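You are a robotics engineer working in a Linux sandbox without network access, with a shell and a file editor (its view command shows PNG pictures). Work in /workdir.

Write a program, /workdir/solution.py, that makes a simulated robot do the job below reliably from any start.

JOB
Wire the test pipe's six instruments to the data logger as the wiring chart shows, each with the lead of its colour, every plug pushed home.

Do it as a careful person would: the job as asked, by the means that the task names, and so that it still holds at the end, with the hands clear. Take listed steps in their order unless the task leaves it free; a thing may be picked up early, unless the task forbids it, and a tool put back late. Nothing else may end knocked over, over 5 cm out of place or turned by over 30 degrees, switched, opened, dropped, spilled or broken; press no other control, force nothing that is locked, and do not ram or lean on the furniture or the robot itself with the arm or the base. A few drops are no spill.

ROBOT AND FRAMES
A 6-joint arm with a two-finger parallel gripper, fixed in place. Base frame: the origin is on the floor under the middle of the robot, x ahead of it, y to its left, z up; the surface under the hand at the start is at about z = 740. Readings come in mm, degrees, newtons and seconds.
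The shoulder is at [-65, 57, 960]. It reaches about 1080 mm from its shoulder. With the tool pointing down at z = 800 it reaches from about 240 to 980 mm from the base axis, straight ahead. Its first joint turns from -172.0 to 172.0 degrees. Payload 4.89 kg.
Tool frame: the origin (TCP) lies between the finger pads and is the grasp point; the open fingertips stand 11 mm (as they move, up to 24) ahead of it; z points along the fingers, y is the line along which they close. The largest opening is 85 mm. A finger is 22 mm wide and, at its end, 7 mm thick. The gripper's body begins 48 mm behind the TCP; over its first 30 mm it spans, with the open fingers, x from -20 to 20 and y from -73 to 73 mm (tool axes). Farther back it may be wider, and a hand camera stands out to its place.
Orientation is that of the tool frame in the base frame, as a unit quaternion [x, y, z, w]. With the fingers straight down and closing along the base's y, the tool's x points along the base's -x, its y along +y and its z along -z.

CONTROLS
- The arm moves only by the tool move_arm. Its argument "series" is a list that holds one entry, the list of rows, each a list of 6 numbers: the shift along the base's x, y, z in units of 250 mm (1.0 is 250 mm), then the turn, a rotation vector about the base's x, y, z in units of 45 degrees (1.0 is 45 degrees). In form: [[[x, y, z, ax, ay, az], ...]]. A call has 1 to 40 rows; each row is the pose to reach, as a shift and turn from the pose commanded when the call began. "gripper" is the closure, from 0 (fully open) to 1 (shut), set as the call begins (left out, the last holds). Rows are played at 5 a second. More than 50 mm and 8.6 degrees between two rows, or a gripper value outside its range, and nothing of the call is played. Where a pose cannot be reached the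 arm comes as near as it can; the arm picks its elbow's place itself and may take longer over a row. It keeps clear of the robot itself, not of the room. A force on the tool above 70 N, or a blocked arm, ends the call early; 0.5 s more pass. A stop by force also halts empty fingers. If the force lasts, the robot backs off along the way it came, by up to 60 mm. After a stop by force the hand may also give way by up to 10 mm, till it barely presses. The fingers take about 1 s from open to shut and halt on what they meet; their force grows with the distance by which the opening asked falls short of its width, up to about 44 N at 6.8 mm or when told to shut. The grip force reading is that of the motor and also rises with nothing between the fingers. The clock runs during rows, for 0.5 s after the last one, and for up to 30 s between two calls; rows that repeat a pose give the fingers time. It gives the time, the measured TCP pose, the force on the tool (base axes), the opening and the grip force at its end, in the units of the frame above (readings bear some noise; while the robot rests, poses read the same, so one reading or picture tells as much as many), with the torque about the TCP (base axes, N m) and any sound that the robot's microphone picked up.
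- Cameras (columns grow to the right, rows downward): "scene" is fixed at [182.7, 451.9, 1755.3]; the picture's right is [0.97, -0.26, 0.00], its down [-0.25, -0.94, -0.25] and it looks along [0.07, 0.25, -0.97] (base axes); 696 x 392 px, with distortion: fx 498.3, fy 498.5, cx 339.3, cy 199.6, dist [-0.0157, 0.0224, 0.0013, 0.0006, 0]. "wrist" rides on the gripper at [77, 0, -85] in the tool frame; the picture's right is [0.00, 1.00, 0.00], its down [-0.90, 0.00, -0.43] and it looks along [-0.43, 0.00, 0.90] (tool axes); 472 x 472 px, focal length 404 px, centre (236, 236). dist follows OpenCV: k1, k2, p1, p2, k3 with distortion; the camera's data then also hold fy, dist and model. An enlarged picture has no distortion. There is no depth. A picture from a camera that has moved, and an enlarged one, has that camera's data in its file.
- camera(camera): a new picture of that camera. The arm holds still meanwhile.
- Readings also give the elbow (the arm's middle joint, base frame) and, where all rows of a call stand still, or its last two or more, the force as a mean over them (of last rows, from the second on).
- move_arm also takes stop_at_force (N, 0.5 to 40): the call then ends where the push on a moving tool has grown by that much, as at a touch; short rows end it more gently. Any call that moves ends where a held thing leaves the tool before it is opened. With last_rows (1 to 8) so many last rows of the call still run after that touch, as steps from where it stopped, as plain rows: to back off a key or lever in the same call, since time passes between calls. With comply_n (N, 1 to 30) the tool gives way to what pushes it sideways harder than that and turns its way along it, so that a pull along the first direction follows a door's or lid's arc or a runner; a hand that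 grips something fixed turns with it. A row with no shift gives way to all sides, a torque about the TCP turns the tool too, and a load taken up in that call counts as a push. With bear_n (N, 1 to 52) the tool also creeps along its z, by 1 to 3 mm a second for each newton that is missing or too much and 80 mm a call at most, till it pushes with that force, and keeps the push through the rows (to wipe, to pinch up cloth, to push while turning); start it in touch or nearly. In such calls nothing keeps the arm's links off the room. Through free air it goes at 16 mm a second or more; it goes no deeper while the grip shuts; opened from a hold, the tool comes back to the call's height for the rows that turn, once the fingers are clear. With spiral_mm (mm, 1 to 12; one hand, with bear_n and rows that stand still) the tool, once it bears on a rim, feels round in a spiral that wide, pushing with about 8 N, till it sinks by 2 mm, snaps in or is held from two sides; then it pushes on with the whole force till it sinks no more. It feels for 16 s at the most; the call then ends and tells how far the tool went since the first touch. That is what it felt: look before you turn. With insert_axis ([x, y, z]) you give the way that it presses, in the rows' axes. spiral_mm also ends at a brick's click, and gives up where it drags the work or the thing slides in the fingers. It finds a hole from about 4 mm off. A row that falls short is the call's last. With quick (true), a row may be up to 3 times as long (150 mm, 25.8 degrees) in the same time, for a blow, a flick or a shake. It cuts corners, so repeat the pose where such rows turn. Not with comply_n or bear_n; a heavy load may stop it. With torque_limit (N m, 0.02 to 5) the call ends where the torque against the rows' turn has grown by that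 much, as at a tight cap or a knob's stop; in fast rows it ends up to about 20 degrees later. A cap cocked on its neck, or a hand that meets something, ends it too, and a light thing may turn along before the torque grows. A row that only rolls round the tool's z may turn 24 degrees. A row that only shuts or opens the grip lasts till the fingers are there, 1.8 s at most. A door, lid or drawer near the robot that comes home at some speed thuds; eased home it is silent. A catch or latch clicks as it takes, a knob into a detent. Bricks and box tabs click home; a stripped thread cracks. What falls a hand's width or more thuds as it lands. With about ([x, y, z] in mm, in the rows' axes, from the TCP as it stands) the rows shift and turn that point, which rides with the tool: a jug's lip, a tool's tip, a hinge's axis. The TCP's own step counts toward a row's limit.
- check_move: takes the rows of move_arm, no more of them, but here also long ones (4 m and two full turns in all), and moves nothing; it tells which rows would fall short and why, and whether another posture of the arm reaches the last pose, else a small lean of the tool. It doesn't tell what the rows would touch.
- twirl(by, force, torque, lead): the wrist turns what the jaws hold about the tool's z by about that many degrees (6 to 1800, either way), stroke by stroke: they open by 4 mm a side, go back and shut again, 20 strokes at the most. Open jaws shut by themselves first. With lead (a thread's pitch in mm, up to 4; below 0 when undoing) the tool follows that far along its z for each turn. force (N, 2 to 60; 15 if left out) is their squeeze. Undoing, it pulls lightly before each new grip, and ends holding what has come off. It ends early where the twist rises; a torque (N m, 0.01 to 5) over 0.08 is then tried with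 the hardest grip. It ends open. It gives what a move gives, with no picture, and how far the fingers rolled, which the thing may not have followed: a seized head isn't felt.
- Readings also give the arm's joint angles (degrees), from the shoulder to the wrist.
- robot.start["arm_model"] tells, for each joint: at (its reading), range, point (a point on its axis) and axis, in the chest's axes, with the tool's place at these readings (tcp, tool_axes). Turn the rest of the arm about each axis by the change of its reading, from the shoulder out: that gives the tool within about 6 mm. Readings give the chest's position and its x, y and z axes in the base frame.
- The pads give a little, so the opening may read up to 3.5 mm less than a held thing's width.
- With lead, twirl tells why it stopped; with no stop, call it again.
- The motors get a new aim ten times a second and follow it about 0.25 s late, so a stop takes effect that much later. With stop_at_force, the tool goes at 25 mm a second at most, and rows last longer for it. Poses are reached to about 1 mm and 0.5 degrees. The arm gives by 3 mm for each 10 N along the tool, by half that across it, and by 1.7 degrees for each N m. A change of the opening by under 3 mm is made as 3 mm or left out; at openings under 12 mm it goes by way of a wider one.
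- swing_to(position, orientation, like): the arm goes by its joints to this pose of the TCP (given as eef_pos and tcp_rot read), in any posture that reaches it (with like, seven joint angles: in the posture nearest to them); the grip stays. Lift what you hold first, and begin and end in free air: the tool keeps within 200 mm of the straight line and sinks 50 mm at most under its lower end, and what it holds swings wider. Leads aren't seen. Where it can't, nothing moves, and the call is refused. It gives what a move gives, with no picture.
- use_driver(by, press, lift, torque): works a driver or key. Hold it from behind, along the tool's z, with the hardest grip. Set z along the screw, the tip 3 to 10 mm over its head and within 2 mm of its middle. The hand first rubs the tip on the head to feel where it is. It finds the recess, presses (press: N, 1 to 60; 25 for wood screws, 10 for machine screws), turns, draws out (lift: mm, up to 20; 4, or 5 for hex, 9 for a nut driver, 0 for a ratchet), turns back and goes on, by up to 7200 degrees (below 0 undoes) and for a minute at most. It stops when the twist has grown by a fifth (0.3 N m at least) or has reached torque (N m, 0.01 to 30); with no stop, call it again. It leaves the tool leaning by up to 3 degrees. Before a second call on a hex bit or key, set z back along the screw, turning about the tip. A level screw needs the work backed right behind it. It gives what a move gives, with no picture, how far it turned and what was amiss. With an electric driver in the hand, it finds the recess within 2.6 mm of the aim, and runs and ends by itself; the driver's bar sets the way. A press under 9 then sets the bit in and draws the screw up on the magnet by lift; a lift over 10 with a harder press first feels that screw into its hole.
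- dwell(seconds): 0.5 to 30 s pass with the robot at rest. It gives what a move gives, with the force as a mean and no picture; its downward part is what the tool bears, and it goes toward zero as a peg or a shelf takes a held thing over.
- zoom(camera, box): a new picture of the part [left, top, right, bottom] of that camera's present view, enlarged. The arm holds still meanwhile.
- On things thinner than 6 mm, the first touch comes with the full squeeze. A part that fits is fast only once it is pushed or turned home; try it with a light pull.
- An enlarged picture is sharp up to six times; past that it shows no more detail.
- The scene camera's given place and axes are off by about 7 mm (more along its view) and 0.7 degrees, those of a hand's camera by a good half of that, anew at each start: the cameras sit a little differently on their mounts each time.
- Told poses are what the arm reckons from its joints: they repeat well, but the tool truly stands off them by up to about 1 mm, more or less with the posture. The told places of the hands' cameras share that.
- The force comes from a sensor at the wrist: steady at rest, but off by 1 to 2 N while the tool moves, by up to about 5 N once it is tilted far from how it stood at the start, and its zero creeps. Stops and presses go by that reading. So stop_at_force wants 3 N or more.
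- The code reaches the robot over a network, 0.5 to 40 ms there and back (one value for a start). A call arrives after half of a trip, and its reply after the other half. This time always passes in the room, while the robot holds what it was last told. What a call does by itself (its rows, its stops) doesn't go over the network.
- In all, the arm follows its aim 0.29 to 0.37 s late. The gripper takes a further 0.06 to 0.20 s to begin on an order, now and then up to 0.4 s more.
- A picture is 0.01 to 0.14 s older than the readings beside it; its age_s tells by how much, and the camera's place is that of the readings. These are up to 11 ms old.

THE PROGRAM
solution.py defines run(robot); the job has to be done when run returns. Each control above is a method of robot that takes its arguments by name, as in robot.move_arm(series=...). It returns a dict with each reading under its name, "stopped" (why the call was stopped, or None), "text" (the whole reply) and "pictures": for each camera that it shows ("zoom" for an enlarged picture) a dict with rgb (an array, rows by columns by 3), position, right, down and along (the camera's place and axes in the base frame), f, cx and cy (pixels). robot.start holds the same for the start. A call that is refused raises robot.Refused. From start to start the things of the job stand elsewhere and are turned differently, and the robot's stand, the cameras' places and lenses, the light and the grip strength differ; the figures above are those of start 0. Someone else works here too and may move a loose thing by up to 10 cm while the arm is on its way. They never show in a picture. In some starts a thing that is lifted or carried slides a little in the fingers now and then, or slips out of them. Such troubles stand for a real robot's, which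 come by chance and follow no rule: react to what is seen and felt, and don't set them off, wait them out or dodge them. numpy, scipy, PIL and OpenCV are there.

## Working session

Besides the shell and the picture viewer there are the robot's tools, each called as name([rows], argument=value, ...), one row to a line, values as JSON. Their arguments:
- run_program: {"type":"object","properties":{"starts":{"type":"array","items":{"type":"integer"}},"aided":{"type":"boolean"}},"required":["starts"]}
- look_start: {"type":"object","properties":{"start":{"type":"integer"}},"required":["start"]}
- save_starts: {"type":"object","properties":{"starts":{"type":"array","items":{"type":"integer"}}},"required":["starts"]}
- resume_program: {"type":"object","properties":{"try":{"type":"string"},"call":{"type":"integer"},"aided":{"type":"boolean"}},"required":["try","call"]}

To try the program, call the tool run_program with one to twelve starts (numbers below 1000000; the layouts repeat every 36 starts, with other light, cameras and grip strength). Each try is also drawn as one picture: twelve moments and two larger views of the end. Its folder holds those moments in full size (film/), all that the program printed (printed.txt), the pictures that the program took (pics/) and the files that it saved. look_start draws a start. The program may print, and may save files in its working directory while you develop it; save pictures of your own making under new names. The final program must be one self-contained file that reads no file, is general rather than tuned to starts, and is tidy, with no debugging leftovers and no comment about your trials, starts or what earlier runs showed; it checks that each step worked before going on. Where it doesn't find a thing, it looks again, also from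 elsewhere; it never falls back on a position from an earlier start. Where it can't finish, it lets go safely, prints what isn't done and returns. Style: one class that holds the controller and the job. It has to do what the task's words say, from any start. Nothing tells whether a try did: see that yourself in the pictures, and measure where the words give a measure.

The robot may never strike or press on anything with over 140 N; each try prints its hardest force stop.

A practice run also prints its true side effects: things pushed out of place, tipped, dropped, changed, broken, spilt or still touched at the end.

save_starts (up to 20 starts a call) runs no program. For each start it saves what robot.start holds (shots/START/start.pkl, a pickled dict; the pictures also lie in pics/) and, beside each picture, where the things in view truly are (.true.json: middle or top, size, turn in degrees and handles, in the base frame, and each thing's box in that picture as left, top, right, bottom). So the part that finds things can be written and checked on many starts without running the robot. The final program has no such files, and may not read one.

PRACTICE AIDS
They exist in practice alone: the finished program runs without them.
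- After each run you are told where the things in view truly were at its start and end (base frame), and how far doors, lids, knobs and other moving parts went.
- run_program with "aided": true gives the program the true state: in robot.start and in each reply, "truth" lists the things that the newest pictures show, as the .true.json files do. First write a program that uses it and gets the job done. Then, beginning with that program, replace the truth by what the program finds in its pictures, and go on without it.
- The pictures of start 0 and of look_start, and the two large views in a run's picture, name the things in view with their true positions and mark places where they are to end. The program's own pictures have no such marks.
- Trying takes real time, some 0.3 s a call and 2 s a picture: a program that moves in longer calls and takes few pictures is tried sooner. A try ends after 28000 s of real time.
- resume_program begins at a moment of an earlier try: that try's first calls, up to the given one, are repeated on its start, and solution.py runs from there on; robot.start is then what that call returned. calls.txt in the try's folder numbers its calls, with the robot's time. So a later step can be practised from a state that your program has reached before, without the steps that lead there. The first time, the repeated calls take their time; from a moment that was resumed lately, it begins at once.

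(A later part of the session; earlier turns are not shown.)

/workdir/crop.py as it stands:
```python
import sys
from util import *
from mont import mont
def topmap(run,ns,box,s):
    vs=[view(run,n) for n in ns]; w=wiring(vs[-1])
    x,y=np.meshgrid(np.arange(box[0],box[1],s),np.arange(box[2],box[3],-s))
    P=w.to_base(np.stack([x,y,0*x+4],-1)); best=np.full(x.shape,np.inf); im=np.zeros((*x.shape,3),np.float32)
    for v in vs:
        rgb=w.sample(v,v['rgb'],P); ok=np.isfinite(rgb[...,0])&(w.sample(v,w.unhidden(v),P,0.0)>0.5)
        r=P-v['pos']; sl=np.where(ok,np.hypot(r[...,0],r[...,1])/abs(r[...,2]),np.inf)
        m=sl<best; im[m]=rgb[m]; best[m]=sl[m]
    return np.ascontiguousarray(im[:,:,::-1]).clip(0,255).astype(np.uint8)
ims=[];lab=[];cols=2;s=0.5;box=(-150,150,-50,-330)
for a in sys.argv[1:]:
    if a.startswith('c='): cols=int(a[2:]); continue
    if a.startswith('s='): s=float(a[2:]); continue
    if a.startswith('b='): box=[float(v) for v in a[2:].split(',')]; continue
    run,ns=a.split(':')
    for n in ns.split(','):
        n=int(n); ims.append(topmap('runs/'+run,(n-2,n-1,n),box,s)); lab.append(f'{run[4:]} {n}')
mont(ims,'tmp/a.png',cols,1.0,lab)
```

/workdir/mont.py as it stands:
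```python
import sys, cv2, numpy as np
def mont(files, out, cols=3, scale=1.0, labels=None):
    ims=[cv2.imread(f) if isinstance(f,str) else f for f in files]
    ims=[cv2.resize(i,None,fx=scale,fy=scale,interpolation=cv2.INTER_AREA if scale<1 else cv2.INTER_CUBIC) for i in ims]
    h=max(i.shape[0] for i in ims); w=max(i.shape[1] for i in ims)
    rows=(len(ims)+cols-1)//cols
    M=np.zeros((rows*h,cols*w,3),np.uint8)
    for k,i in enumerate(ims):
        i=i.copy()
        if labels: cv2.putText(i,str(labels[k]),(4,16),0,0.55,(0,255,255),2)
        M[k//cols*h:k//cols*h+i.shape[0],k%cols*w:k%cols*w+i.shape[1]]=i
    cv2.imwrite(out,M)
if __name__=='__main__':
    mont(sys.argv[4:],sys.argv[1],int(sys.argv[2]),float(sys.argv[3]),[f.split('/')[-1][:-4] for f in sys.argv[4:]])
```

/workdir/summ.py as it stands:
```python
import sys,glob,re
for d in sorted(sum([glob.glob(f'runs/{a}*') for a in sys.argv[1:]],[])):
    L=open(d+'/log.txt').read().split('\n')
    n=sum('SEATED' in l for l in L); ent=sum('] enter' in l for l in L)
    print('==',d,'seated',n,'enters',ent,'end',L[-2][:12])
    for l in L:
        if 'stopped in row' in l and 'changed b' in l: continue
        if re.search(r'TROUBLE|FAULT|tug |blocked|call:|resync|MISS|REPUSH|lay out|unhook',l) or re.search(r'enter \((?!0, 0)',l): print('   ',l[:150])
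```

View /workdir/tmp/a.png

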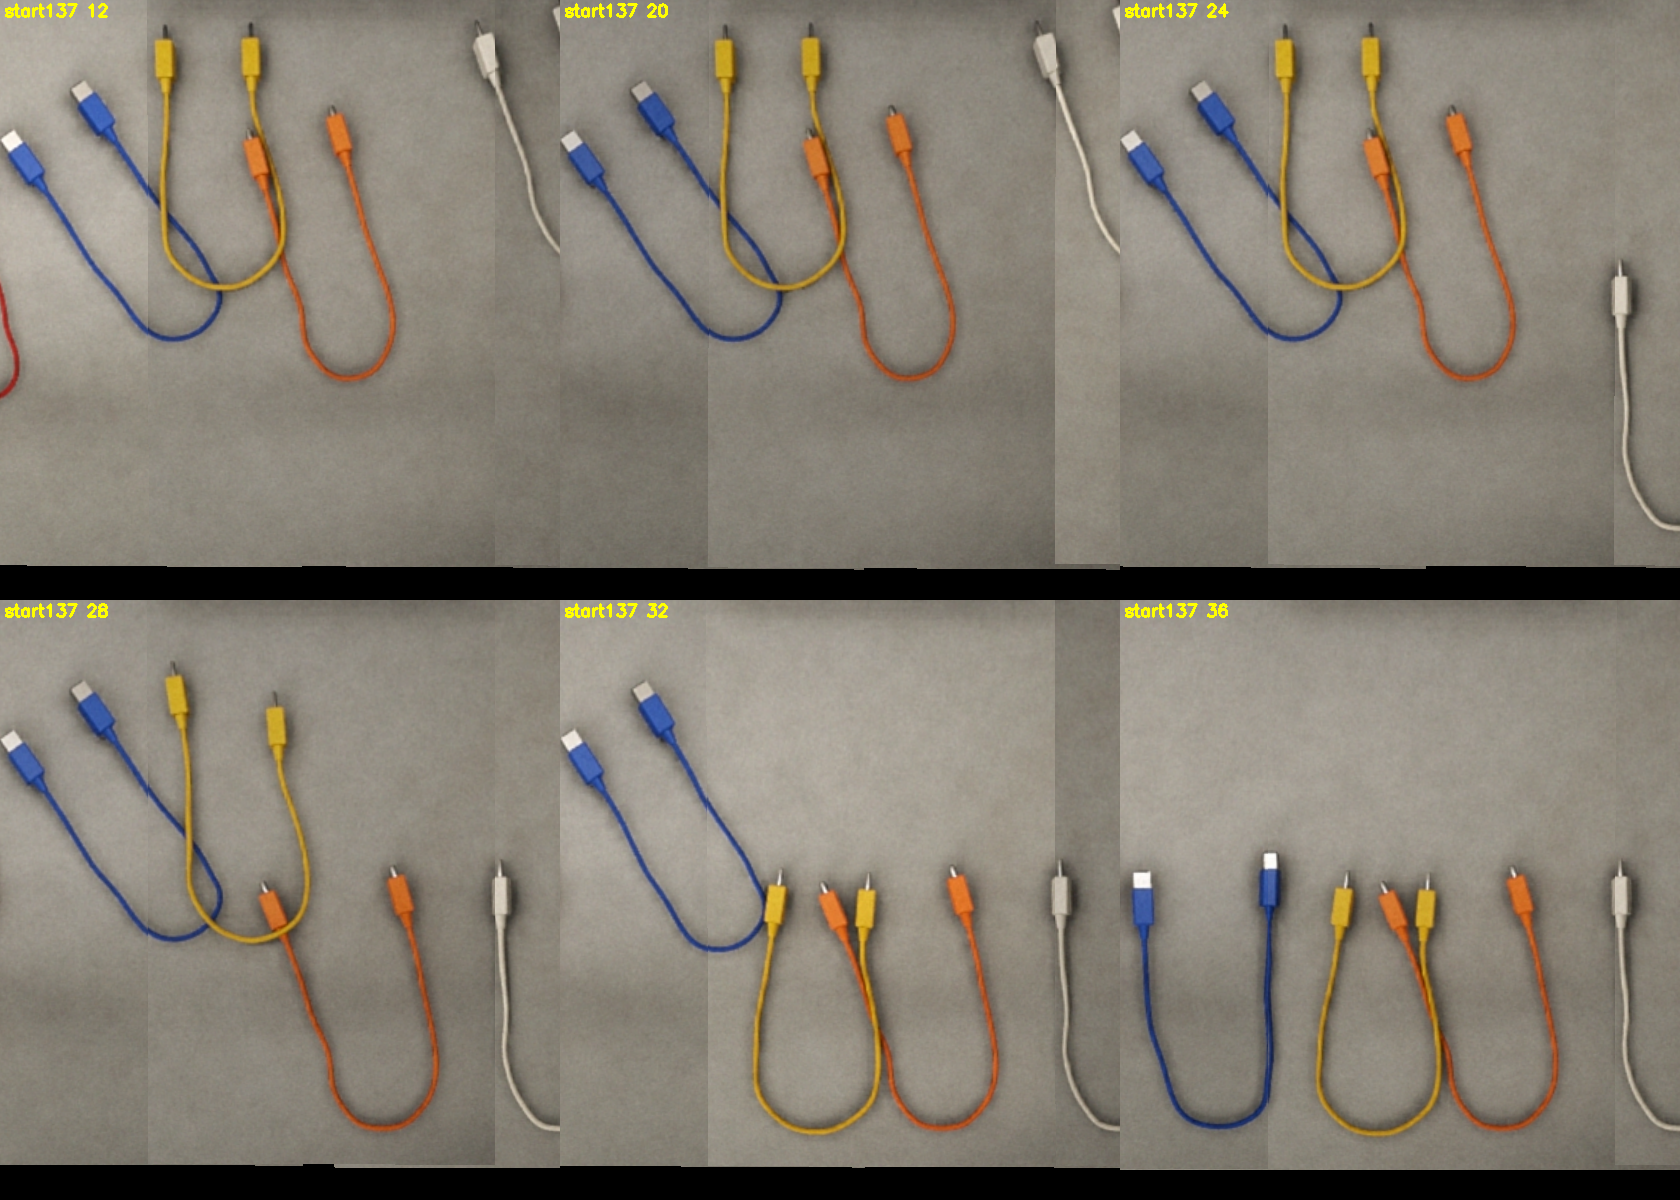

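run_program(starts=[135,139,171,175,173,143,149,156,178,163,164,166])

```text
start 135: the program ran to its end; ended at 1250 s after 812 calls; force stops 0; side effects: none; picture: runs/038_start135/film.png
truly, at the start (base frame, mm): red lead middle [425.0, 526.0, 743.0]; red plug middle [536.0, 518.0, 746.0], turned -111.0 degrees; red plug middle [513.0, 458.0, 746.0], turned -111.0 degrees; yellow lead middle [492.0, 223.0, 744.0]; yellow plug middle [605.0, 224.0, 746.0], turned -106.0 degrees; yellow plug middle [587.0, 162.0, 746.0], turned -107.0 degrees; blue lead middle [466.0, 293.0, 744.0]; blue plug middle [570.0, 341.0, 746.0], turned -78.0 degrees; blue plug middle [574.0, 282.0, 746.0], turned -79.0 degrees; green lead middle [570.0, -103.0, 744.0]; green plug middle [684.0, -98.0, 747.0], turned -105.0 degrees; green plug middle [667.0, -160.0, 746.0], turned -105.0 degrees; orange lead middle [581.0, 234.0, 744.0]; orange plug middle [687.0, 263.0, 746.0], turned -92.0 degrees; orange plug middle [687.0, 199.0, 746.0], turned -92.0 degrees; white lead middle [566.0, -58.0, 744.0]
truly, at the end (base frame, mm): red lead middle [630.0, 414.0, 765.0]; red plug middle [731.0, 510.0, 789.0], turned -90.0 degrees; red plug middle [716.0, 310.0, 776.0], turned -90.0 degrees; yellow lead middle [628.0, 363.0, 762.0]; yellow plug middle [733.0, 450.0, 789.0], turned -89.0 degrees; yellow plug middle [718.0, 270.0, 776.0], turned -90.0 degrees; blue lead middle [630.0, 294.0, 764.0]; blue plug middle [733.0, 390.0, 789.0], turned -90.0 degrees; blue plug middle [718.0, 190.0, 776.0], turned -90.0 degrees; green lead middle [629.0, 128.0, 767.0]; green plug middle [718.0, 230.0, 776.0], turned -90.0 degrees; green plug middle [732.0,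 30.0, 789.0], turned -90.0 degrees; orange lead middle [629.0, 66.0, 763.0]; orange plug middle [715.0, 150.0, 777.0], turned -90.0 degrees; orange plug middle [731.0, -30.0, 789.0], turned -91.0 degrees; white lead middle [651.0, 7.0, 770.0]
setback: the fingers met something on the way down
setback: the fingers met something on the way down
all six instruments are wired

start 139: the program ran to its end; ended at 1098 s after 691 calls; force stops 0; side effects: none; picture: runs/038_start139/film.png
truly, at the start (base frame, mm): red lead middle [585.0, 696.0, 743.0]; red plug middle [696.0, 697.0, 746.0], turned -106.0 degrees; red plug middle [678.0, 635.0, 746.0], turned -106.0 degrees; yellow lead middle [568.0, 434.0, 743.0]; yellow plug middle [680.0, 420.0, 746.0], turned -114.0 degrees; yellow plug middle [655.0, 361.0, 746.0], turned -114.0 degrees; blue lead middle [461.0, 447.0, 743.0]; blue plug middle [563.0, 496.0, 746.0], turned -81.0 degrees; blue plug middle [572.0, 433.0, 747.0], turned -81.0 degrees; green lead middle [577.0, 22.0, 743.0]; green plug middle [689.0, 31.0, 746.0], turned -102.0 degrees; green plug middle [676.0, -32.0, 746.0], turned -102.0 degrees; orange lead middle [545.0, 247.0, 743.0]; orange plug middle [641.0, 304.0, 746.0], turned -76.0 degrees; orange plug middle [656.0, 241.0, 746.0], turned -76.0 degrees; white lead middle [575.0, 104.0, 743.0]
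truly, at the end (base frame, mm): red lead middle [631.0, 514.0, 763.0]; red plug middle [731.0, 610.0, 789.0], turned -90.0 degrees; red plug middle [716.0, 410.0, 776.0], turned -90.0 degrees; yellow lead middle [627.0, 464.0, 764.0]; yellow plug middle [733.0, 550.0, 789.0], turned -90.0 degrees; yellow plug middle [718.0, 370.0, 776.0], turned -90.0 degrees; blue lead middle [631.0, 395.0, 763.0]; blue plug middle [733.0, 490.0, 789.0], turned -90.0 degrees; blue plug middle [718.0, 290.0, 776.0], turned -90.0 degrees; green lead middle [633.0, 232.0, 763.0]; green plug middle [718.0, 330.0, 776.0], turned -90.0 degrees; green plug middle [733.0, 130.0, 789.0], turned -90.0 degrees; orange lead middle [628.0, 155.0, 762.0]; orange plug middle [716.0, 250.0, 776.0], turned -90.0 degrees; orange plug middle [731.0, 70.0, 789.0], turned -90.0 degrees; white lead middle [630.0, 106.0, 766.0]
setback: the green plug is not held squarely
all six instruments are wired

start 171: the program ran to its end; ended at 1020 s after 642 calls; force stops 0; side effects: none; picture: runs/038_start171/film.png
truly, at the start (base frame, mm): red lead middle [425.0, 526.0, 743.0]; red plug middle [536.0, 518.0, 746.0], turned -111.0 degrees; red plug middle [513.0, 458.0, 746.0], turned -111.0 degrees; yellow lead middle [492.0, 223.0, 744.0]; yellow plug middle [605.0, 224.0, 746.0], turned -106.0 degrees; yellow plug middle [587.0, 162.0, 746.0], turned -107.0 degrees; blue lead middle [466.0, 293.0, 744.0]; blue plug middle [570.0, 341.0, 746.0], turned -78.0 degrees; blue plug middle [574.0, 282.0, 746.0], turned -79.0 degrees; green lead middle [570.0, -103.0, 744.0]; green plug middle [684.0, -98.0, 747.0], turned -105.0 degrees; green plug middle [667.0, -160.0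, 746.0], turned -105.0 degrees; orange lead middle [581.0, 234.0, 744.0]; orange plug middle [687.0, 263.0, 746.0], turned -92.0 degrees; orange plug middle [687.0, 199.0, 746.0], turned -92.0 degrees; white lead middle [566.0, -58.0, 744.0]
truly, at the end (base frame, mm): red lead middle [631.0, 414.0, 763.0]; red plug middle [731.0, 510.0, 789.0], turned -90.0 degrees; red plug middle [716.0, 310.0, 776.0], turned -90.0 degrees; yellow lead middle [627.0, 364.0, 764.0]; yellow plug middle [733.0, 450.0, 789.0], turned -90.0 degrees; yellow plug middle [718.0, 270.0, 776.0], turned -90.0 degrees; blue lead middle [631.0, 295.0, 762.0]; blue plug middle [733.0, 390.0, 789.0], turned -90.0 degrees; blue plug middle [718.0, 190.0, 776.0], turned -90.0 degrees; green lead middle [630.0, 127.0, 766.0]; green plug middle [718.0, 230.0, 776.0], turned -90.0 degrees; green plug middle [733.0, 30.0, 789.0], turned -90.0 degrees; orange lead middle [628.0, 56.0, 763.0]; orange plug middle [716.0, 150.0, 777.0], turned -90.0 degrees; orange plug middle [731.0, -30.0, 789.0], turned -90.0 degrees; white lead middle [630.0, 7.0, 764.0]
all six instruments are wired

start 175: the program ran to its end; ended at 1035 s after 645 calls; force stops 0; side effects: none; picture: runs/038_start175/film.png
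truly, at the start (base frame, mm): red lead middle [585.0, 696.0, 743.0]; red plug middle [696.0, 697.0, 746.0], turned -106.0 degrees; red plug middle [678.0, 635.0, 746.0], turned -106.0 degrees; yellow lead middle [568.0, 434.0, 743.0]; yellow plug middle [680.0, 420.0, 746.0], turned -114.0 degrees; yellow plug middle [655.0, 361.0, 746.0], turned -114.0 degrees; blue lead middle [461.0, 447.0, 743.0]; blue plug middle [563.0, 496.0, 746.0], turned -81.0 degrees; blue plug middle [572.0, 433.0, 747.0], turned -81.0 degrees; green lead middle [577.0, 22.0, 743.0]; green plug middle [689.0, 31.0, 746.0], turned -102.0 degrees; green plug middle [676.0, -32.0, 746.0], turned -102.0 degrees; orange lead middle [545.0, 247.0, 743.0]; orange plug middle [641.0, 304.0, 746.0], turned -76.0 degrees; orange plug middle [656.0, 241.0, 746.0], turned -76.0 degrees; white lead middle [575.0, 104.0, 743.0]
truly, at the end (base frame, mm): red lead middle [631.0, 514.0, 763.0]; red plug middle [731.0, 610.0, 789.0], turned -90.0 degrees; red plug middle [716.0, 410.0, 776.0], turned -90.0 degrees; yellow lead middle [627.0, 464.0, 764.0]; yellow plug middle [733.0, 550.0, 789.0], turned -90.0 degrees; yellow plug middle [718.0, 370.0, 776.0], turned -90.0 degrees; blue lead middle [631.0, 393.0, 764.0]; blue plug middle [732.0, 490.0, 789.0], turned -90.0 degrees; blue plug middle [717.0, 290.0, 776.0], turned -90.0 degrees; green lead middle [630.0, 227.0, 764.0]; green plug middle [718.0, 330.0, 776.0], turned -90.0 degrees; green plug middle [733.0, 130.0, 789.0], turned -90.0 degrees; orange lead middle [628.0, 156.0, 762.0]; orange plug middle [716.0, 250.0, 776.0], turned -90.0 degrees; orange plug middle [731.0, 70.0, 789.0], turned -90.0 degrees; white lead middle [630.0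, 107.0, 765.0]
all six instruments are wired

start 173: the program ran to its end; ended at 1026 s after 647 calls; force stops 0; side effects: none; picture: runs/038_start173/film.png
truly, at the start (base frame, mm): red lead middle [34.0, 715.0, 743.0]; red plug middle [55.0, 824.0, 746.0], turned -28.0 degrees; red plug middle [112.0, 794.0, 746.0], turned -28.0 degrees; yellow lead middle [231.0, 633.0, 745.0]; yellow plug middle [276.0, 736.0, 746.0], turned -44.0 degrees; yellow plug middle [323.0, 692.0, 746.0], turned -44.0 degrees; blue lead middle [161.0, 645.0, 743.0]; blue plug middle [147.0, 757.0, 746.0], turned -10.0 degrees; blue plug middle [210.0, 746.0, 746.0], turned -10.0 degrees; green lead middle [448.0, 351.0, 743.0]; green plug middle [535.0, 423.0, 746.0], turned -67.0 degrees; green plug middle [560.0, 364.0, 746.0], turned -67.0 degrees; orange lead middle [248.0, 527.0, 743.0]; orange plug middle [271.0, 635.0, 746.0], turned -29.0 degrees; orange plug middle [327.0, 604.0, 746.0], turned -29.0 degrees; white lead middle [431.0, 458.0, 743.0]
truly, at the end (base frame, mm): red lead middle [189.0, 774.0, 763.0]; red plug middle [191.0, 913.0, 789.0], turned -45.0 degrees; red plug middle [322.0, 761.0, 776.0], turned -45.0 degrees; yellow lead middle [225.0, 734.0, 763.0]; yellow plug middle [235.0, 872.0, 789.0], turned -45.0 degrees; yellow plug middle [352.0, 734.0, 776.0], turned -45.0 degrees; blue lead middle [273.0, 689.0, 763.0]; blue plug middle [277.0, 829.0, 789.0], turned -45.0 degrees; blue plug middle [408.0, 677.0, 776.0], turned -45.0 degrees; green lead middle [391.0, 571.0, 766.0]; green plug middle [380.0, 705.0, 776.0], turned -45.0 degrees; green plug middle [532.0, 575.0, 789.0], turned -45.0 degrees; orange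 lead middle [440.0, 518.0, 762.0]; orange plug middle [435.0, 647.0, 776.0], turned -45.0 degrees; orange plug middle [573.0, 531.0, 789.0], turned -45.0 degrees; white lead middle [474.0, 490.0, 764.0]
all six instruments are wired

start 143: the program ran to its end; ended at 1025 s after 655 calls; force stops 0; side effects: none; picture: runs/038_start143/film.png
truly, at the start (base frame, mm): red lead middle [593.0, 525.0, 743.0]; red plug middle [700.0, 495.0, 746.0], turned -123.0 degrees; red plug middle [665.0, 441.0, 746.0], turned -123.0 degrees; yellow lead middle [557.0, 235.0, 746.0]; yellow plug middle [632.0, 306.0, 746.0], turned -72.0 degrees; yellow plug middle [679.0, 251.0, 747.0], turned -72.0 degrees; blue lead middle [453.0, 386.0, 743.0]; blue plug middle [566.0, 392.0, 746.0], turned -104.0 degrees; blue plug middle [550.0, 330.0, 746.0], turned -104.0 degrees; green lead middle [565.0, -106.0, 743.0]; green plug middle [678.0, -113.0, 746.0], turned -110.0 degrees; green plug middle [656.0, -173.0, 746.0], turned -110.0 degrees; orange lead middle [551.0, 208.0, 743.0]; orange plug middle [669.0, 173.0, 746.0], turned -116.0 degrees; orange plug middle [615.0, 136.0, 746.0], turned -111.0 degrees; white lead middle [519.0, 37.0, 743.0]
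truly, at the end (base frame, mm): red lead middle [631.0, 415.0, 763.0]; red plug middle [730.0, 510.0, 789.0], turned -90.0 degrees; red plug middle [716.0, 310.0, 776.0], turned -90.0 degrees; yellow lead middle [628.0, 366.0, 764.0]; yellow plug middle [733.0, 450.0, 789.0], turned -90.0 degrees; yellow plug middle [718.0, 270.0, 776.0], turned -90.0 degrees; blue lead middle [631.0, 295.0, 762.0]; blue plug middle [732.0, 390.0, 789.0], turned -90.0 degrees; blue plug middle [717.0, 190.0, 776.0], turned -90.0 degrees; green lead middle [630.0, 128.0, 766.0]; green plug middle [717.0, 230.0, 776.0], turned -90.0 degrees; green plug middle [733.0, 30.0, 789.0], turned -90.0 degrees; orange lead middle [628.0, 56.0, 762.0]; orange plug middle [716.0, 150.0, 776.0], turned -90.0 degrees; orange plug middle [731.0, -30.0, 789.0], turned -90.0 degrees; white lead middle [630.0, 7.0, 765.0]
all six instruments are wired

start 149: the program ran to its end; ended at 992 s after 641 calls; force stops 0; side effects: none; picture: runs/038_start149/film.png
truly, at the start (base frame, mm): red lead middle [154.0, 789.0, 743.0]; red plug middle [138.0, 899.0, 746.0], turned -9.0 degrees; red plug middle [201.0, 890.0, 746.0], turned -9.0 degrees; yellow lead middle [232.0, 634.0, 744.0]; yellow plug middle [288.0, 732.0, 746.0], turned -46.0 degrees; yellow plug middle [333.0, 686.0, 746.0], turned -46.0 degrees; blue lead middle [159.0, 596.0, 743.0]; blue plug middle [221.0, 691.0, 746.0], turned -50.0 degrees; blue plug middle [262.0, 642.0, 746.0], turned -50.0 degrees; green lead middle [446.0, 315.0, 744.0]; green plug middle [517.0, 403.0, 747.0], turned -55.0 degrees; green plug middle [553.0, 350.0, 746.0], turned -55.0 degrees; orange lead middle [342.0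, 496.0, 743.0]; orange plug middle [357.0, 606.0, 746.0], turned -24.0 degrees; orange plug middle [415.0, 579.0, 746.0], turned -24.0 degrees; white lead middle [447.0, 410.0, 743.0]
truly, at the end (base frame, mm): red lead middle [189.0, 772.0, 767.0]; red plug middle [192.0, 913.0, 789.0], turned -45.0 degrees; red plug middle [322.0, 761.0, 776.0], turned -45.0 degrees; yellow lead middle [222.0, 736.0, 762.0]; yellow plug middle [235.0, 872.0, 789.0], turned -45.0 degrees; yellow plug middle [352.0, 734.0, 776.0], turned -45.0 degrees; blue lead middle [273.0, 689.0, 764.0]; blue plug middle [277.0, 829.0, 789.0], turned -45.0 degrees; blue plug middle [408.0, 677.0, 776.0], turned -45.0 degrees; green lead middle [392.0, 570.0, 763.0]; green plug middle [380.0, 705.0, 776.0], turned -45.0 degrees; green plug middle [532.0, 574.0, 789.0], turned -45.0 degrees; orange lead middle [440.0, 519.0, 762.0]; orange plug middle [435.0, 647.0, 776.0], turned -45.0 degrees; orange plug middle [573.0, 531.0, 789.0], turned -45.0 degrees; white lead middle [476.0, 486.0, 765.0]
all six instruments are wired

start 156: the program ran to its end; ended at 1084 s after 677 calls; force stops 0; side effects: none; picture: runs/038_start156/film.png
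truly, at the start (base frame, mm): red lead middle [64.0, 727.0, 743.0]; red plug middle [128.0, 818.0, 746.0], turned -52.0 degrees; red plug middle [167.0, 768.0, 746.0], turned -52.0 degrees; yellow lead middle [273.0, 649.0, 743.0]; yellow plug middle [374.0, 700.0, 746.0], turned -75.0 degrees; yellow plug middle [385.0, 645.0, 746.0], turned -77.0 degrees; blue lead middle [222.0, 695.0, 744.0]; blue plug middle [289.0, 785.0, 746.0], turned -50.0 degrees; blue plug middle [323.0, 739.0, 746.0], turned -51.0 degrees; green lead middle [482.0, 308.0, 743.0]; green plug middle [552.0, 397.0, 746.0], turned -55.0 degrees; green plug middle [589.0, 344.0, 746.0], turned -55.0 degrees; orange lead middle [433.0, 526.0, 743.0]; orange plug middle [452.0, 635.0, 746.0], turned -27.0 degrees; orange plug middle [510.0, 606.0, 746.0], turned -27.0 degrees; white lead middle [413.0, 413.0, 743.0]
truly, at the end (base frame, mm): red lead middle [259.0, 775.0, 764.0]; red plug middle [262.0, 912.0, 790.0], turned -45.0 degrees; red plug middle [393.0, 761.0, 776.0], turned -46.0 degrees; yellow lead middle [292.0, 737.0, 763.0]; yellow plug middle [306.0, 872.0, 789.0], turned -45.0 degrees; yellow plug middle [423.0, 734.0, 776.0], turned -45.0 degrees; blue lead middle [344.0, 688.0, 765.0]; blue plug middle [348.0, 829.0, 789.0], turned -45.0 degrees; blue plug middle [479.0, 677.0, 776.0], turned -45.0 degrees; green lead middle [463.0, 572.0, 760.0]; green plug middle [451.0, 705.0, 776.0], turned -45.0 degrees; green plug middle [603.0, 575.0, 789.0], turned -45.0 degrees; orange lead middle [511.0, 518.0, 763.0]; orange plug middle [506.0, 647.0, 776.0], turned -45.0 degrees; orange plug middle [644.0, 531.0, 789.0], turned -45.0 degrees; white lead middle [552.0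, 484.0, 763.0]
all six instruments are wired

start 178: the program ran to its end; ended at 1098 s after 686 calls; force stops 0; side effects: none; picture: runs/038_start178/film.png
truly, at the start (base frame, mm): red lead middle [567.0, 382.0, 743.0]; red plug middle [641.0, 467.0, 746.0], turned -58.0 degrees; red plug middle [672.0, 410.0, 746.0], turned -56.0 degrees; yellow lead middle [560.0, 107.0, 743.0]; yellow plug middle [637.0, 185.0, 746.0], turned -55.0 degrees; yellow plug middle [673.0, 132.0, 746.0], turned -55.0 degrees; blue lead middle [498.0, 300.0, 743.0]; blue plug middle [617.0, 287.0, 746.0], turned -110.0 degrees; blue plug middle [580.0, 243.0, 746.0], turned -101.0 degrees; green lead middle [575.0, -257.0, 743.0]; green plug middle [680.0, -216.0, 746.0], turned -85.0 degrees; green plug middle [686.0, -279.0, 746.0], turned -85.0 degrees; orange lead middle [523.0, 20.0, 743.0]; orange plug middle [618.0, 83.0, 746.0], turned -71.0 degrees; orange plug middle [630.0, 25.0, 746.0], turned -69.0 degrees; white lead middle [550.0, 12.0, 747.0]
truly, at the end (base frame, mm): red lead middle [631.0, 314.0, 764.0]; red plug middle [730.0, 410.0, 790.0], turned -90.0 degrees; red plug middle [716.0, 210.0, 776.0], turned -90.0 degrees; yellow lead middle [628.0, 268.0, 763.0]; yellow plug middle [733.0, 350.0, 789.0], turned -90.0 degrees; yellow plug middle [718.0, 170.0, 776.0], turned -90.0 degrees; blue lead middle [630.0, 194.0, 765.0]; blue plug middle [732.0, 290.0, 789.0], turned -90.0 degrees; blue plug middle [717.0, 91.0, 776.0], turned -90.0 degrees; green lead middle [633.0, 32.0, 763.0]; green plug middle [717.0, 130.0, 776.0], turned -90.0 degrees; green plug middle [732.0, -70.0, 789.0], turned -90.0 degrees; orange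 lead middle [628.0, -45.0, 761.0]; orange plug middle [716.0, 50.0, 776.0], turned -90.0 degrees; orange plug middle [731.0, -130.0, 789.0], turned -90.0 degrees; white lead middle [641.0, -92.0, 778.0]
all six instruments are wired

start 163: the program ran to its end; ended at 1079 s after 676 calls; force stops 0; side effects: none; picture: runs/038_start163/film.png
truly, at the start (base frame, mm): red lead middle [54.0, 789.0, 743.0]; red plug middle [97.0, 892.0, 746.0], turned -40.0 degrees; red plug middle [147.0, 851.0, 746.0], turned -40.0 degrees; yellow lead middle [210.0, 661.0, 744.0]; yellow plug middle [307.0, 723.0, 746.0], turned -72.0 degrees; yellow plug middle [320.0, 659.0, 746.0], turned -73.0 degrees; blue lead middle [163.0, 679.0, 744.0]; blue plug middle [196.0, 787.0, 746.0], turned -34.0 degrees; blue plug middle [248.0, 752.0, 747.0], turned -36.0 degrees; green lead middle [560.0, 298.0, 743.0]; green plug middle [561.0, 411.0, 746.0], turned -17.0 degrees; green plug middle [623.0, 392.0, 746.0], turned -17.0 degrees; orange lead middle [392.0, 485.0, 744.0]; orange plug middle [382.0, 592.0, 746.0], turned -11.0 degrees; orange plug middle [445.0, 586.0, 747.0], turned -16.0 degrees; white lead middle [430.0, 489.0, 743.0]
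truly, at the end (base frame, mm): red lead middle [189.0, 774.0, 762.0]; red plug middle [191.0, 913.0, 789.0], turned -45.0 degrees; red plug middle [322.0, 761.0, 776.0], turned -45.0 degrees; yellow lead middle [222.0, 737.0, 762.0]; yellow plug middle [235.0, 872.0, 789.0], turned -45.0 degrees; yellow plug middle [352.0, 734.0, 776.0], turned -45.0 degrees; blue lead middle [274.0, 688.0, 765.0]; blue plug middle [277.0, 829.0, 789.0], turned -45.0 degrees; blue plug middle [408.0, 677.0, 776.0], turned -45.0 degrees; green lead middle [390.0, 576.0, 761.0]; green plug middle [380.0, 705.0, 776.0], turned -45.0 degrees; green plug middle [532.0, 574.0, 789.0], turned -45.0 degrees; orange lead middle [440.0, 518.0, 763.0]; orange plug middle [435.0, 647.0, 776.0], turned -45.0 degrees; orange plug middle [573.0, 531.0, 789.0], turned -45.0 degrees; white lead middle [477.0, 486.0, 762.0]
setback: the green plug is not held squarely
all six instruments are wired

start 164: the program ran to its end; ended at 1022 s after 642 calls; force stops 0; side effects: none; picture: runs/038_start164/film.png
truly, at the start (base frame, mm): red lead middle [74.0, 821.0, 743.0]; red plug middle [111.0, 925.0, 746.0], turned -36.0 degrees; red plug middle [163.0, 887.0, 746.0], turned -36.0 degrees; yellow lead middle [183.0, 601.0, 744.0]; yellow plug middle [217.0, 710.0, 746.0], turned -31.0 degrees; yellow plug middle [265.0, 675.0, 747.0], turned -29.0 degrees; blue lead middle [64.0, 751.0, 744.0]; blue plug middle [155.0, 817.0, 747.0], turned -72.0 degrees; blue plug middle [177.0, 756.0, 746.0], turned -70.0 degrees; green lead middle [490.0, 359.0, 743.0]; green plug middle [502.0, 471.0, 746.0], turned -22.0 degrees; green plug middle [561.0, 447.0, 746.0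], turned -22.0 degrees; orange lead middle [254.0, 581.0, 744.0]; orange plug middle [340.0, 650.0, 746.0], turned -67.0 degrees; orange plug middle [364.0, 592.0, 746.0], turned -68.0 degrees; white lead middle [325.0, 488.0, 743.0]
truly, at the end (base frame, mm): red lead middle [153.0, 808.0, 767.0]; red plug middle [156.0, 948.0, 789.0], turned -45.0 degrees; red plug middle [287.0, 796.0, 776.0], turned -45.0 degrees; yellow lead middle [186.0, 772.0, 762.0]; yellow plug middle [200.0, 907.0, 789.0], turned -45.0 degrees; yellow plug middle [317.0, 769.0, 776.0], turned -45.0 degrees; blue lead middle [238.0, 724.0, 765.0]; blue plug middle [242.0, 865.0, 789.0], turned -45.0 degrees; blue plug middle [373.0, 713.0, 776.0], turned -45.0 degrees; green lead middle [356.0, 606.0, 764.0]; green plug middle [345.0, 741.0, 776.0], turned -45.0 degrees; green plug middle [497.0, 610.0, 789.0], turned -45.0 degrees; orange lead middle [405.0, 554.0, 764.0]; orange plug middle [400.0, 683.0, 777.0], turned -45.0 degrees; orange plug middle [538.0, 566.0, 789.0], turned -45.0 degrees; white lead middle [442.0, 521.0, 762.0]
all six instruments are wired

start 166: the program ran to its end; ended at 1044 s after 656 calls; force stops 0; side effects: none; picture: runs/038_start166/film.png
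truly, at the start (base frame, mm): red lead middle [80.0, 849.0, 743.0]; red plug middle [178.0, 902.0, 746.0], turned -79.0 degrees; red plug middle [190.0, 839.0, 746.0], turned -79.0 degrees; yellow lead middle [241.0, 548.0, 743.0]; yellow plug middle [314.0, 634.0, 746.0], turned -57.0 degrees; yellow plug middle [349.0, 580.0, 746.0], turned -57.0 degrees; blue lead middle [119.0, 647.0, 743.0]; blue plug middle [199.0, 726.0, 746.0], turned -63.0 degrees; blue plug middle [229.0, 669.0, 746.0], turned -63.0 degrees; green lead middle [558.0, 350.0, 743.0]; green plug middle [601.0, 454.0, 746.0], turned -39.0 degrees; green plug middle [651.0, 414.0, 746.0], turned -39.0 degrees; orange lead middle [333.0, 558.0, 744.0]; orange plug middle [409.0, 638.0, 746.0], turned -60.0 degrees; orange plug middle [441.0, 583.0, 746.0], turned -60.0 degrees; white lead middle [450.0, 387.0, 743.0]
truly, at the end (base frame, mm): red lead middle [224.0, 739.0, 762.0]; red plug middle [227.0, 877.0, 789.0], turned -45.0 degrees; red plug middle [358.0, 725.0, 776.0], turned -45.0 degrees; yellow lead middle [257.0, 701.0, 763.0]; yellow plug middle [271.0, 836.0, 789.0], turned -45.0 degrees; yellow plug middle [387.0, 699.0, 776.0], turned -45.0 degrees; blue lead middle [309.0, 654.0, 764.0]; blue plug middle [313.0, 794.0, 789.0], turned -45.0 degrees; blue plug middle [444.0, 642.0, 776.0], turned -45.0 degrees; green lead middle [426.0, 535.0, 766.0]; green plug middle [415.0, 670.0, 776.0], turned -45.0 degrees; green plug middle [567.0, 539.0, 789.0], turned -45.0 degrees; orange lead middle [476.0, 483.0, 762.0]; orange plug middle [471.0, 612.0, 776.0], turned -45.0 degrees; orange plug middle [609.0, 495.0, 789.0], turned -45.0 degrees; white lead middle [512.0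, 450.0, 765.0]
setback: the orange plug sits badly in the fingers
all six instruments are wired
```

```bash
cd /workdir; python summ.py 038_ | cut -c1-150; ls runs/038_start135 runs/038_start135/film; python -c "
from PIL import Image; import glob
for f in sorted(glob.glob('runs/038_start135/film/*'))[-3:]+['runs/038_start135/film.png']: print(f,Image.open(f).size)"; ls *.py | tr '\n' ' '
```

```text
== runs/038_start135 seated 12 enters 12 end [1250 v180] 
    [55 v14] unhook green white [ 298. -230.    2.] 23 182 137 35 0.0
    [296 v43] unhook yellow blue [ -33. -308.    2.] 44 183 198 48 0.0
    [730 v100] blocked inf
    [730 v100] tug green 4.42 7 [ 205. -252.    6.] -22 60 [ 29. -38.   0.]
    [739 v101] TROUBLE the fingers met something on the way down
    [760 v106] blocked inf
    [760 v106] tug white 1.97 24 [ 168. -346.    2.] 0 -60 [-41. -24.   0.]
    [797 v113] blocked inf
    [797 v113] tug white 3.32 24 [ 119. -368.    2.] -29 -60 [-48.  -1.   0.]
    [832 v120] blocked inf
    [832 v120] tug green 4.72 7 [ 187. -293.    6.] -39 40 [  1. -48.   0.]
    [841 v121] TROUBLE the fingers met something on the way down
    [861 v126] blocked inf
    [861 v126] tug white 2.54 24 [ 114. -366.    2.] -25 -60 [-48.  -4.   0.]
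    [891 v131] tug white 4.55 7 [ 155. -353.    6.] -76 -40 [-91.  45.   0.]
    [1003 v145] lay out white 173 (120, 280) -68 -7 0.4
== runs/038_start139 seated 12 enters 12 end [1098 v141] 
    [437 v55] TROUBLE (held) the green plug is not held squarely
    [452 v56] TROUBLE the green plug is not held squarely
    [477 v61] blocked 1.015
== runs/038_start143 seated 12 enters 12 end [1025 v136] 
    [849 v108] blocked inf
    [849 v108] tug yellow 0.54 10 [ -57. -314.    5.] 5 0 [  4. -48.   0.]
== runs/038_start149 seated 12 enters 12 end [992 v129] E
== runs/038_start156 seated 12 enters 12 end [1084 v141] 
    [798 v101] blocked inf
    [840 v107] blocked inf
== runs/038_start163 seated 12 enters 12 end [1079 v142] 
    [55 v14] unhook blue yellow [-114. -225.    2.] -32 155 125 -28 0.0
    [364 v48] TROUBLE (held) the green plug is not held squarely
    [379 v49] TROUBLE the green plug is not held squarely
== runs/038_start164 seated 12 enters 12 end [1022 v136] 
    [54 v14] unhook yellow orange [   5. -258.    2.] -35 145 145 -37 0.0
== runs/038_start166 seated 12 enters 12 end [1044 v136] 
    [446 v56] TROUBLE (held) the orange plug sits badly in the fingers
    [456 v57] TROUBLE the orange plug sits badly in the fingers
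== runs/038_start171 seated 12 enters 12 end [1020 v139] 
    [50 v14] unhook green white [ 297. -231.    2.] 23 183 138 35 0.0
    [286 v43] unhook yellow blue [ -25. -301.    2.] 41 183 198 44 0.0
== runs/038_start173 seated 12 enters 13 end [1026 v136] 
    [705 v89] enter (0, 2) 5.0 [-0.4 -0.1] [ 0.1 -3.6 -3.2]
    [790 v102] blocked inf
== runs/038_start175 seated 12 enters 12 end [1035 v133] 
== runs/038_start178 seated 12 enters 12 end [1098 v141] 
    [695 v87] blocked inf
    [914 v114] blocked inf
runs/038_start135:
calls.txt
film
film.png
log.txt
pics
printed.txt
solution.py
views

runs/038_start135/film:
00_0s.png
01_37s.png
02_85s.png
03_133s.png
04_204s.png
05_285s.png
06_444s.png
07_610s.png
08_752s.png
09_882s.png
10_1091s.png
11_1250s.png
runs/038_start135/film/09_882s.png (640, 400)
runs/038_start135/film/10_1091s.png (640, 400)
runs/038_start135/film/11_1250s.png (640, 400)
runs/038_start135/film.png (1280, 1000)
base.py crop.py dbg.py mont.py p0_head.py p1_motion.py p2_bench.py p3_see.py p4_chart.py p5_plan.py p6_act.py run_collect.py run_first.py run_main.py run_probe.py run_resume.py run_slide.py show.py solution.py summ.py t_bright.py t_census.py t_chart.py t_chart2.py t_col.py t_exp.py t_f.py t_first.py t_g122.py t_gauge.py t_gauge2.py t_held.py t_hook.py t_hook2.py t_hue.py t_lead.py t_mate.py t_mount.py t_near.py t_order.py t_plan.py t_plug.py t_rig.py t_rig2.py t_seat.py t_shape.py t_st.py top.py util.py 
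```

```bash
cd /workdir && python crop.py s=0.75 c=3 b=20,440,-20,-470 038_start135:19,23,66,98,111,143
```

```text
(no output)
```

View /workdir/tmp/a.png

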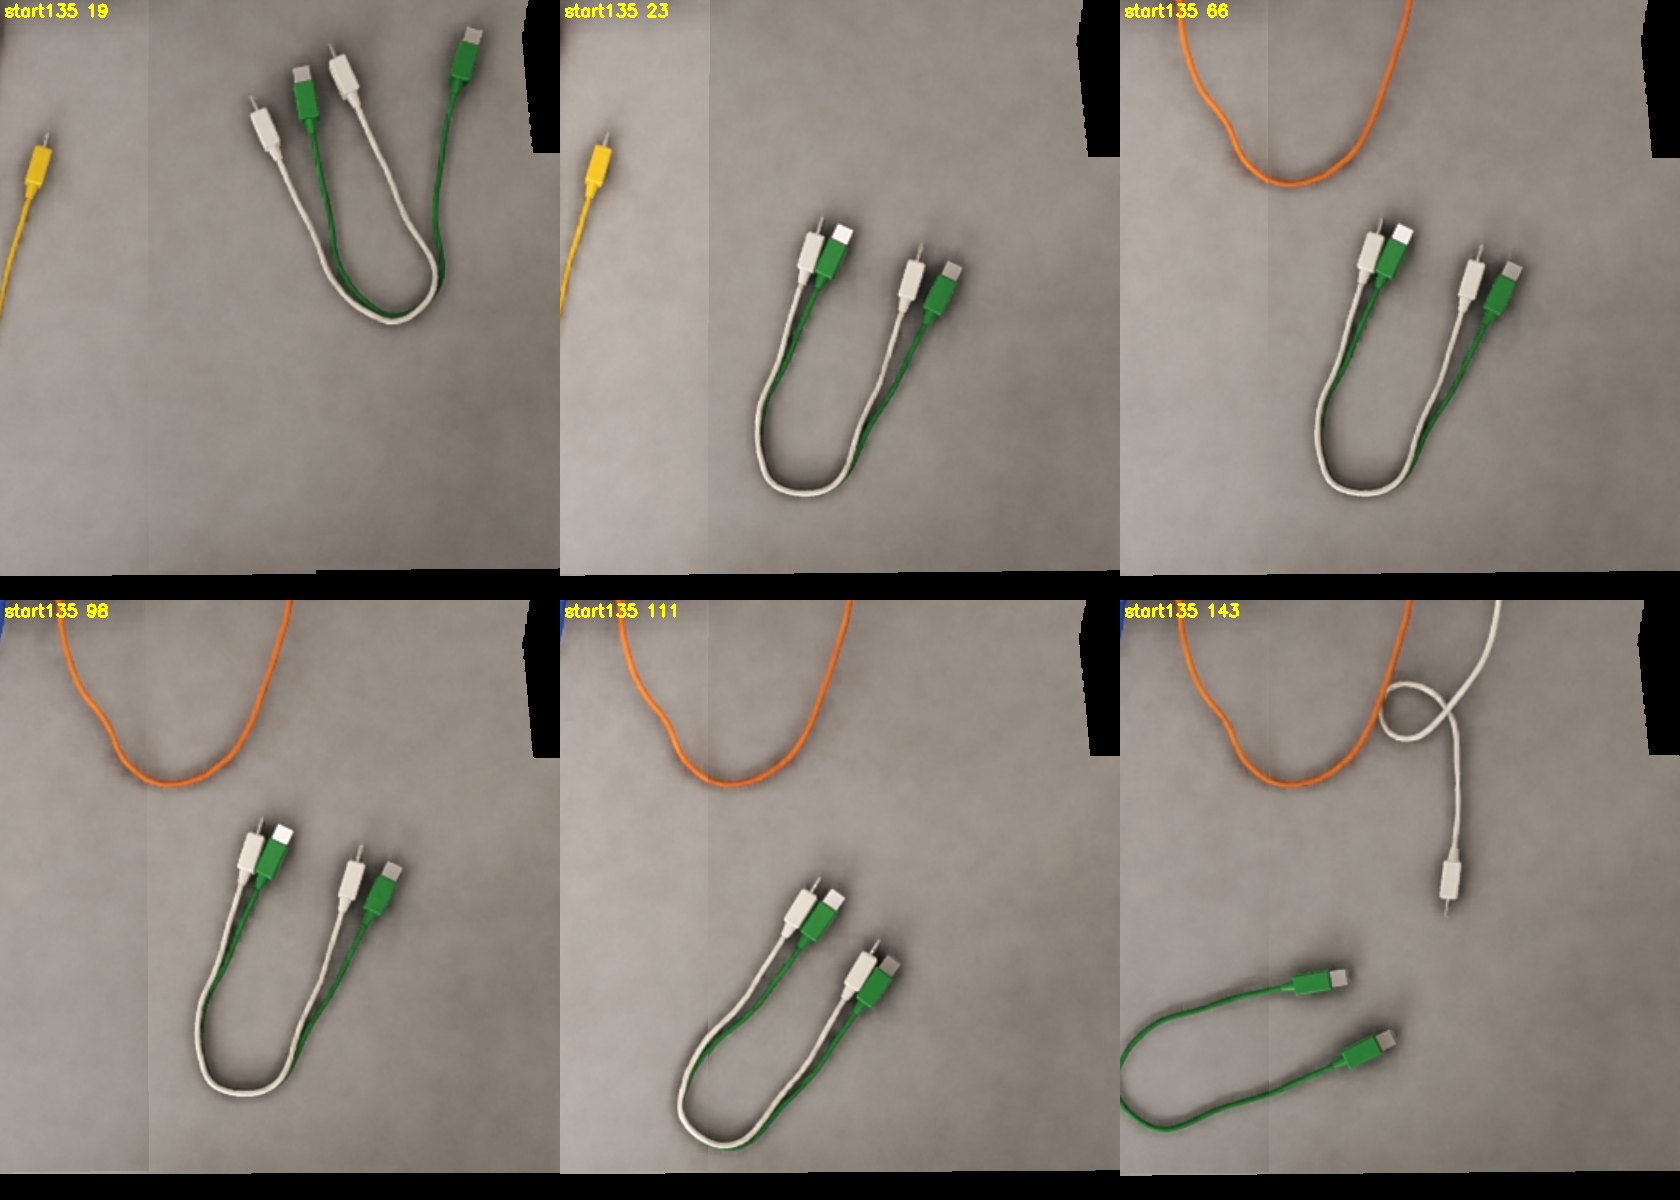

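```bash
cd /workdir && grep -E "draw |drawn|unhook|SEATED|lay out|tug " runs/038_start135/log.txt | cut -c1-80
```

```text
[55 v14] unhook green white [ 298. -230.    2.] 23 182 137 35 0.0
[86 v19] draw white 0.17 [ 340. -246.    2.] -37 205
[111 v20] drawn [ 204. -384.   41.] [ 0.   0.  -0.6] 3.6
[126 v23] draw orange 0.1 [ -18. -219.    2.] -73 -48
[149 v24] drawn [ -48. -411.   41.] [ 0.5 -0.2 -0.7] 2.8
[212 v30] SEATED orange outlet pressure True
[270 v37] SEATED orange port 5 True
[296 v43] unhook yellow blue [ -33. -308.    2.] 44 183 198 48 0.0
[331 v48] draw blue 0.0 [ -57. -331.    2.] -76 -114
[349 v49] drawn [-114. -411.   41.] [ 0.3 -0.3 -0.3] 3.1
[400 v55] SEATED yellow inlet temperature False
[454 v62] SEATED yellow port 2 False
[472 v66] draw blue 0.0 [ -67. -304.    2.] -37 -117
[491 v67] drawn [-117. -411.   41.] [ 0.6 -0.1 -0.6] 3.6
[548 v73] SEATED red port 1 False
[601 v80] SEATED red inlet pressure False
[656 v87] SEATED blue port 4 False
[708 v94] SEATED blue reference meter False
[730 v100] tug green 4.42 7 [ 205. -252.    6.] -22 60 [ 29. -38.   0.]
[760 v106] tug white 1.97 24 [ 168. -346.    2.] 0 -60 [-41. -24.   0.]
[797 v113] tug white 3.32 24 [ 119. -368.    2.] -29 -60 [-48.  -1.   0.]
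[832 v120] tug green 4.72 7 [ 187. -293.    6.] -39 40 [  1. -48.   0.]
[861 v126] tug white 2.54 24 [ 114. -366.    2.] -25 -60 [-48.  -4.   0.]
[891 v131] tug white 4.55 7 [ 155. -353.    6.] -76 -40 [-91.  45.   0.]
[973 v139] SEATED white outlet temperature False
[1003 v145] lay out white 173 (120, 280) -68 -7 0.4
[1082 v153] SEATED white port 6 False
[1143 v160] SEATED green port 3 False
[1202 v167] SEATED green test meter False
```

```bash
cd /workdir && cat > ends.py <<'E'
import sys,glob,cv2,numpy as np
from mont import mont
ims=[];lab=[]
for d in sorted(glob.glob('runs/'+sys.argv[1]+'*')):
    im=cv2.imread(sorted(glob.glob(d+'/film/*'))[-1]); ims.append(im); lab.append(d[9:])
mont(ims,'tmp/a.png',3,0.85,lab)
E
python ends.py 038_
```

```text
(no output)
```

View /workdir/runs/038_start178/film.png

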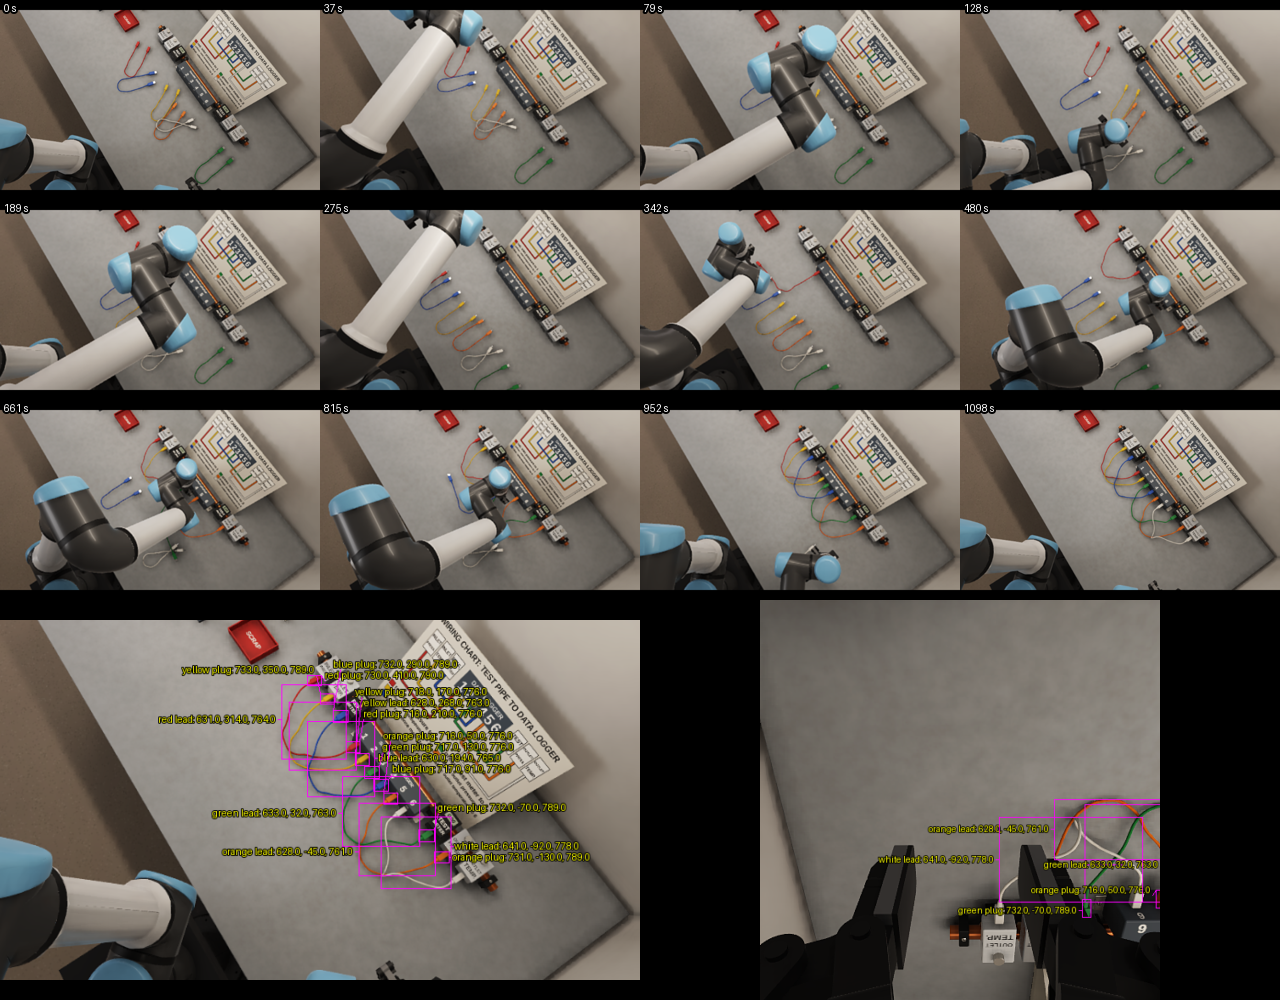

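```bash
cd /workdir && for r in runs/03[5678]_*; do grep -B3 -H "TROUBLE (held).*squarely" $r/log.txt | grep -E "inspect|grasp" | cut -c1-150; done; grep -B8 "TROUBLE (held)" runs/038_start166/log.txt | cut -c1-140
```

```text
runs/037_start135/log.txt-[1658 v238] inspect blue [  96.1 -161.6   11.6] [-43.6  -7.7   3.5] 0.52 0.48
runs/037_start135/log.txt-[1665 v238] grasp [  89.9 -158.1   32.3] 0.38 [ 0.   1.7 -0.8] [-0.2  1.7 -0.7] 19.6 25.5
runs/037_start139/log.txt-[1064 v139] inspect yellow [ 181.4 -115.7    7.8] [42.5  8.  16.2] 0.97 0.34
runs/037_start139/log.txt-[1072 v139] grasp [ 180.8 -115.4   27.3] 0.02 [ 0.9 -0.8  0.9] [ 0.5 -0.8  1. ] 16.8 30.1
runs/038_start139/log.txt-[430 v55] inspect green [ 231.7 -255.5    8.9] [-20.    6.7  27.5] 0.95 0.54
runs/038_start139/log.txt-[437 v55] grasp [ 231.2 -254.5   27.9] 0.02 [ 0.1 -0.6  0.3] [ 0.1 -0.6  0.4] 19.2 29.3
runs/038_start163/log.txt-[357 v48] inspect green [ 230.7 -255.1   10.5] [-21.9   7.3  24.9] 1.0 0.48
runs/038_start163/log.txt-[364 v48] grasp [ 230.5 -255.    30.6] 0.15 [ 0.4 -0.5  0.4] [ 0.2 -0.4  0.8] 18.9 35.7
[403 v50] seat outlet pressure [ 0.81 -0.14  0.03] 1.0
[414 v53] places o(-17,-242,111|0.98) y(-67,-113,-7|0.98) y(-2,-121,-0|0.97) g(346,-239,0|0.98) g(267,-243,-1|0.93) b(-162,-241,-2|0.98) b(-
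[414 v53] options o(-17,-242,111|0.98)>60:0.31 b(-162,-241,-2|0.98)>20:5.51 w(152,-243,0|0.96)>100:5.51 y(-67,-113,-7|0.98)>-240:5.67 b(-234
[424 v55] inspect orange [ -16.8 -240.3    7. ] [-159.2    4.    -5.8] 0.95 0.94
[431 v55] grasp [ -12.8 -238.3   30. ] 0.28 [ 0.4  0.6 -0.4] [ 0.3  0.6 -0. ] 13.2 29.6
[446 v56] held [-1.37  0.56 -0.02] [-0.   0.   0.4] 0.47
[446 v56] held [-6.58  0.4  -1.49] [-0.  -0.1  0.5] 0.89
[446 v56] jut -1.8
[446 v56] TROUBLE (held) the orange plug sits badly in the fingers
```

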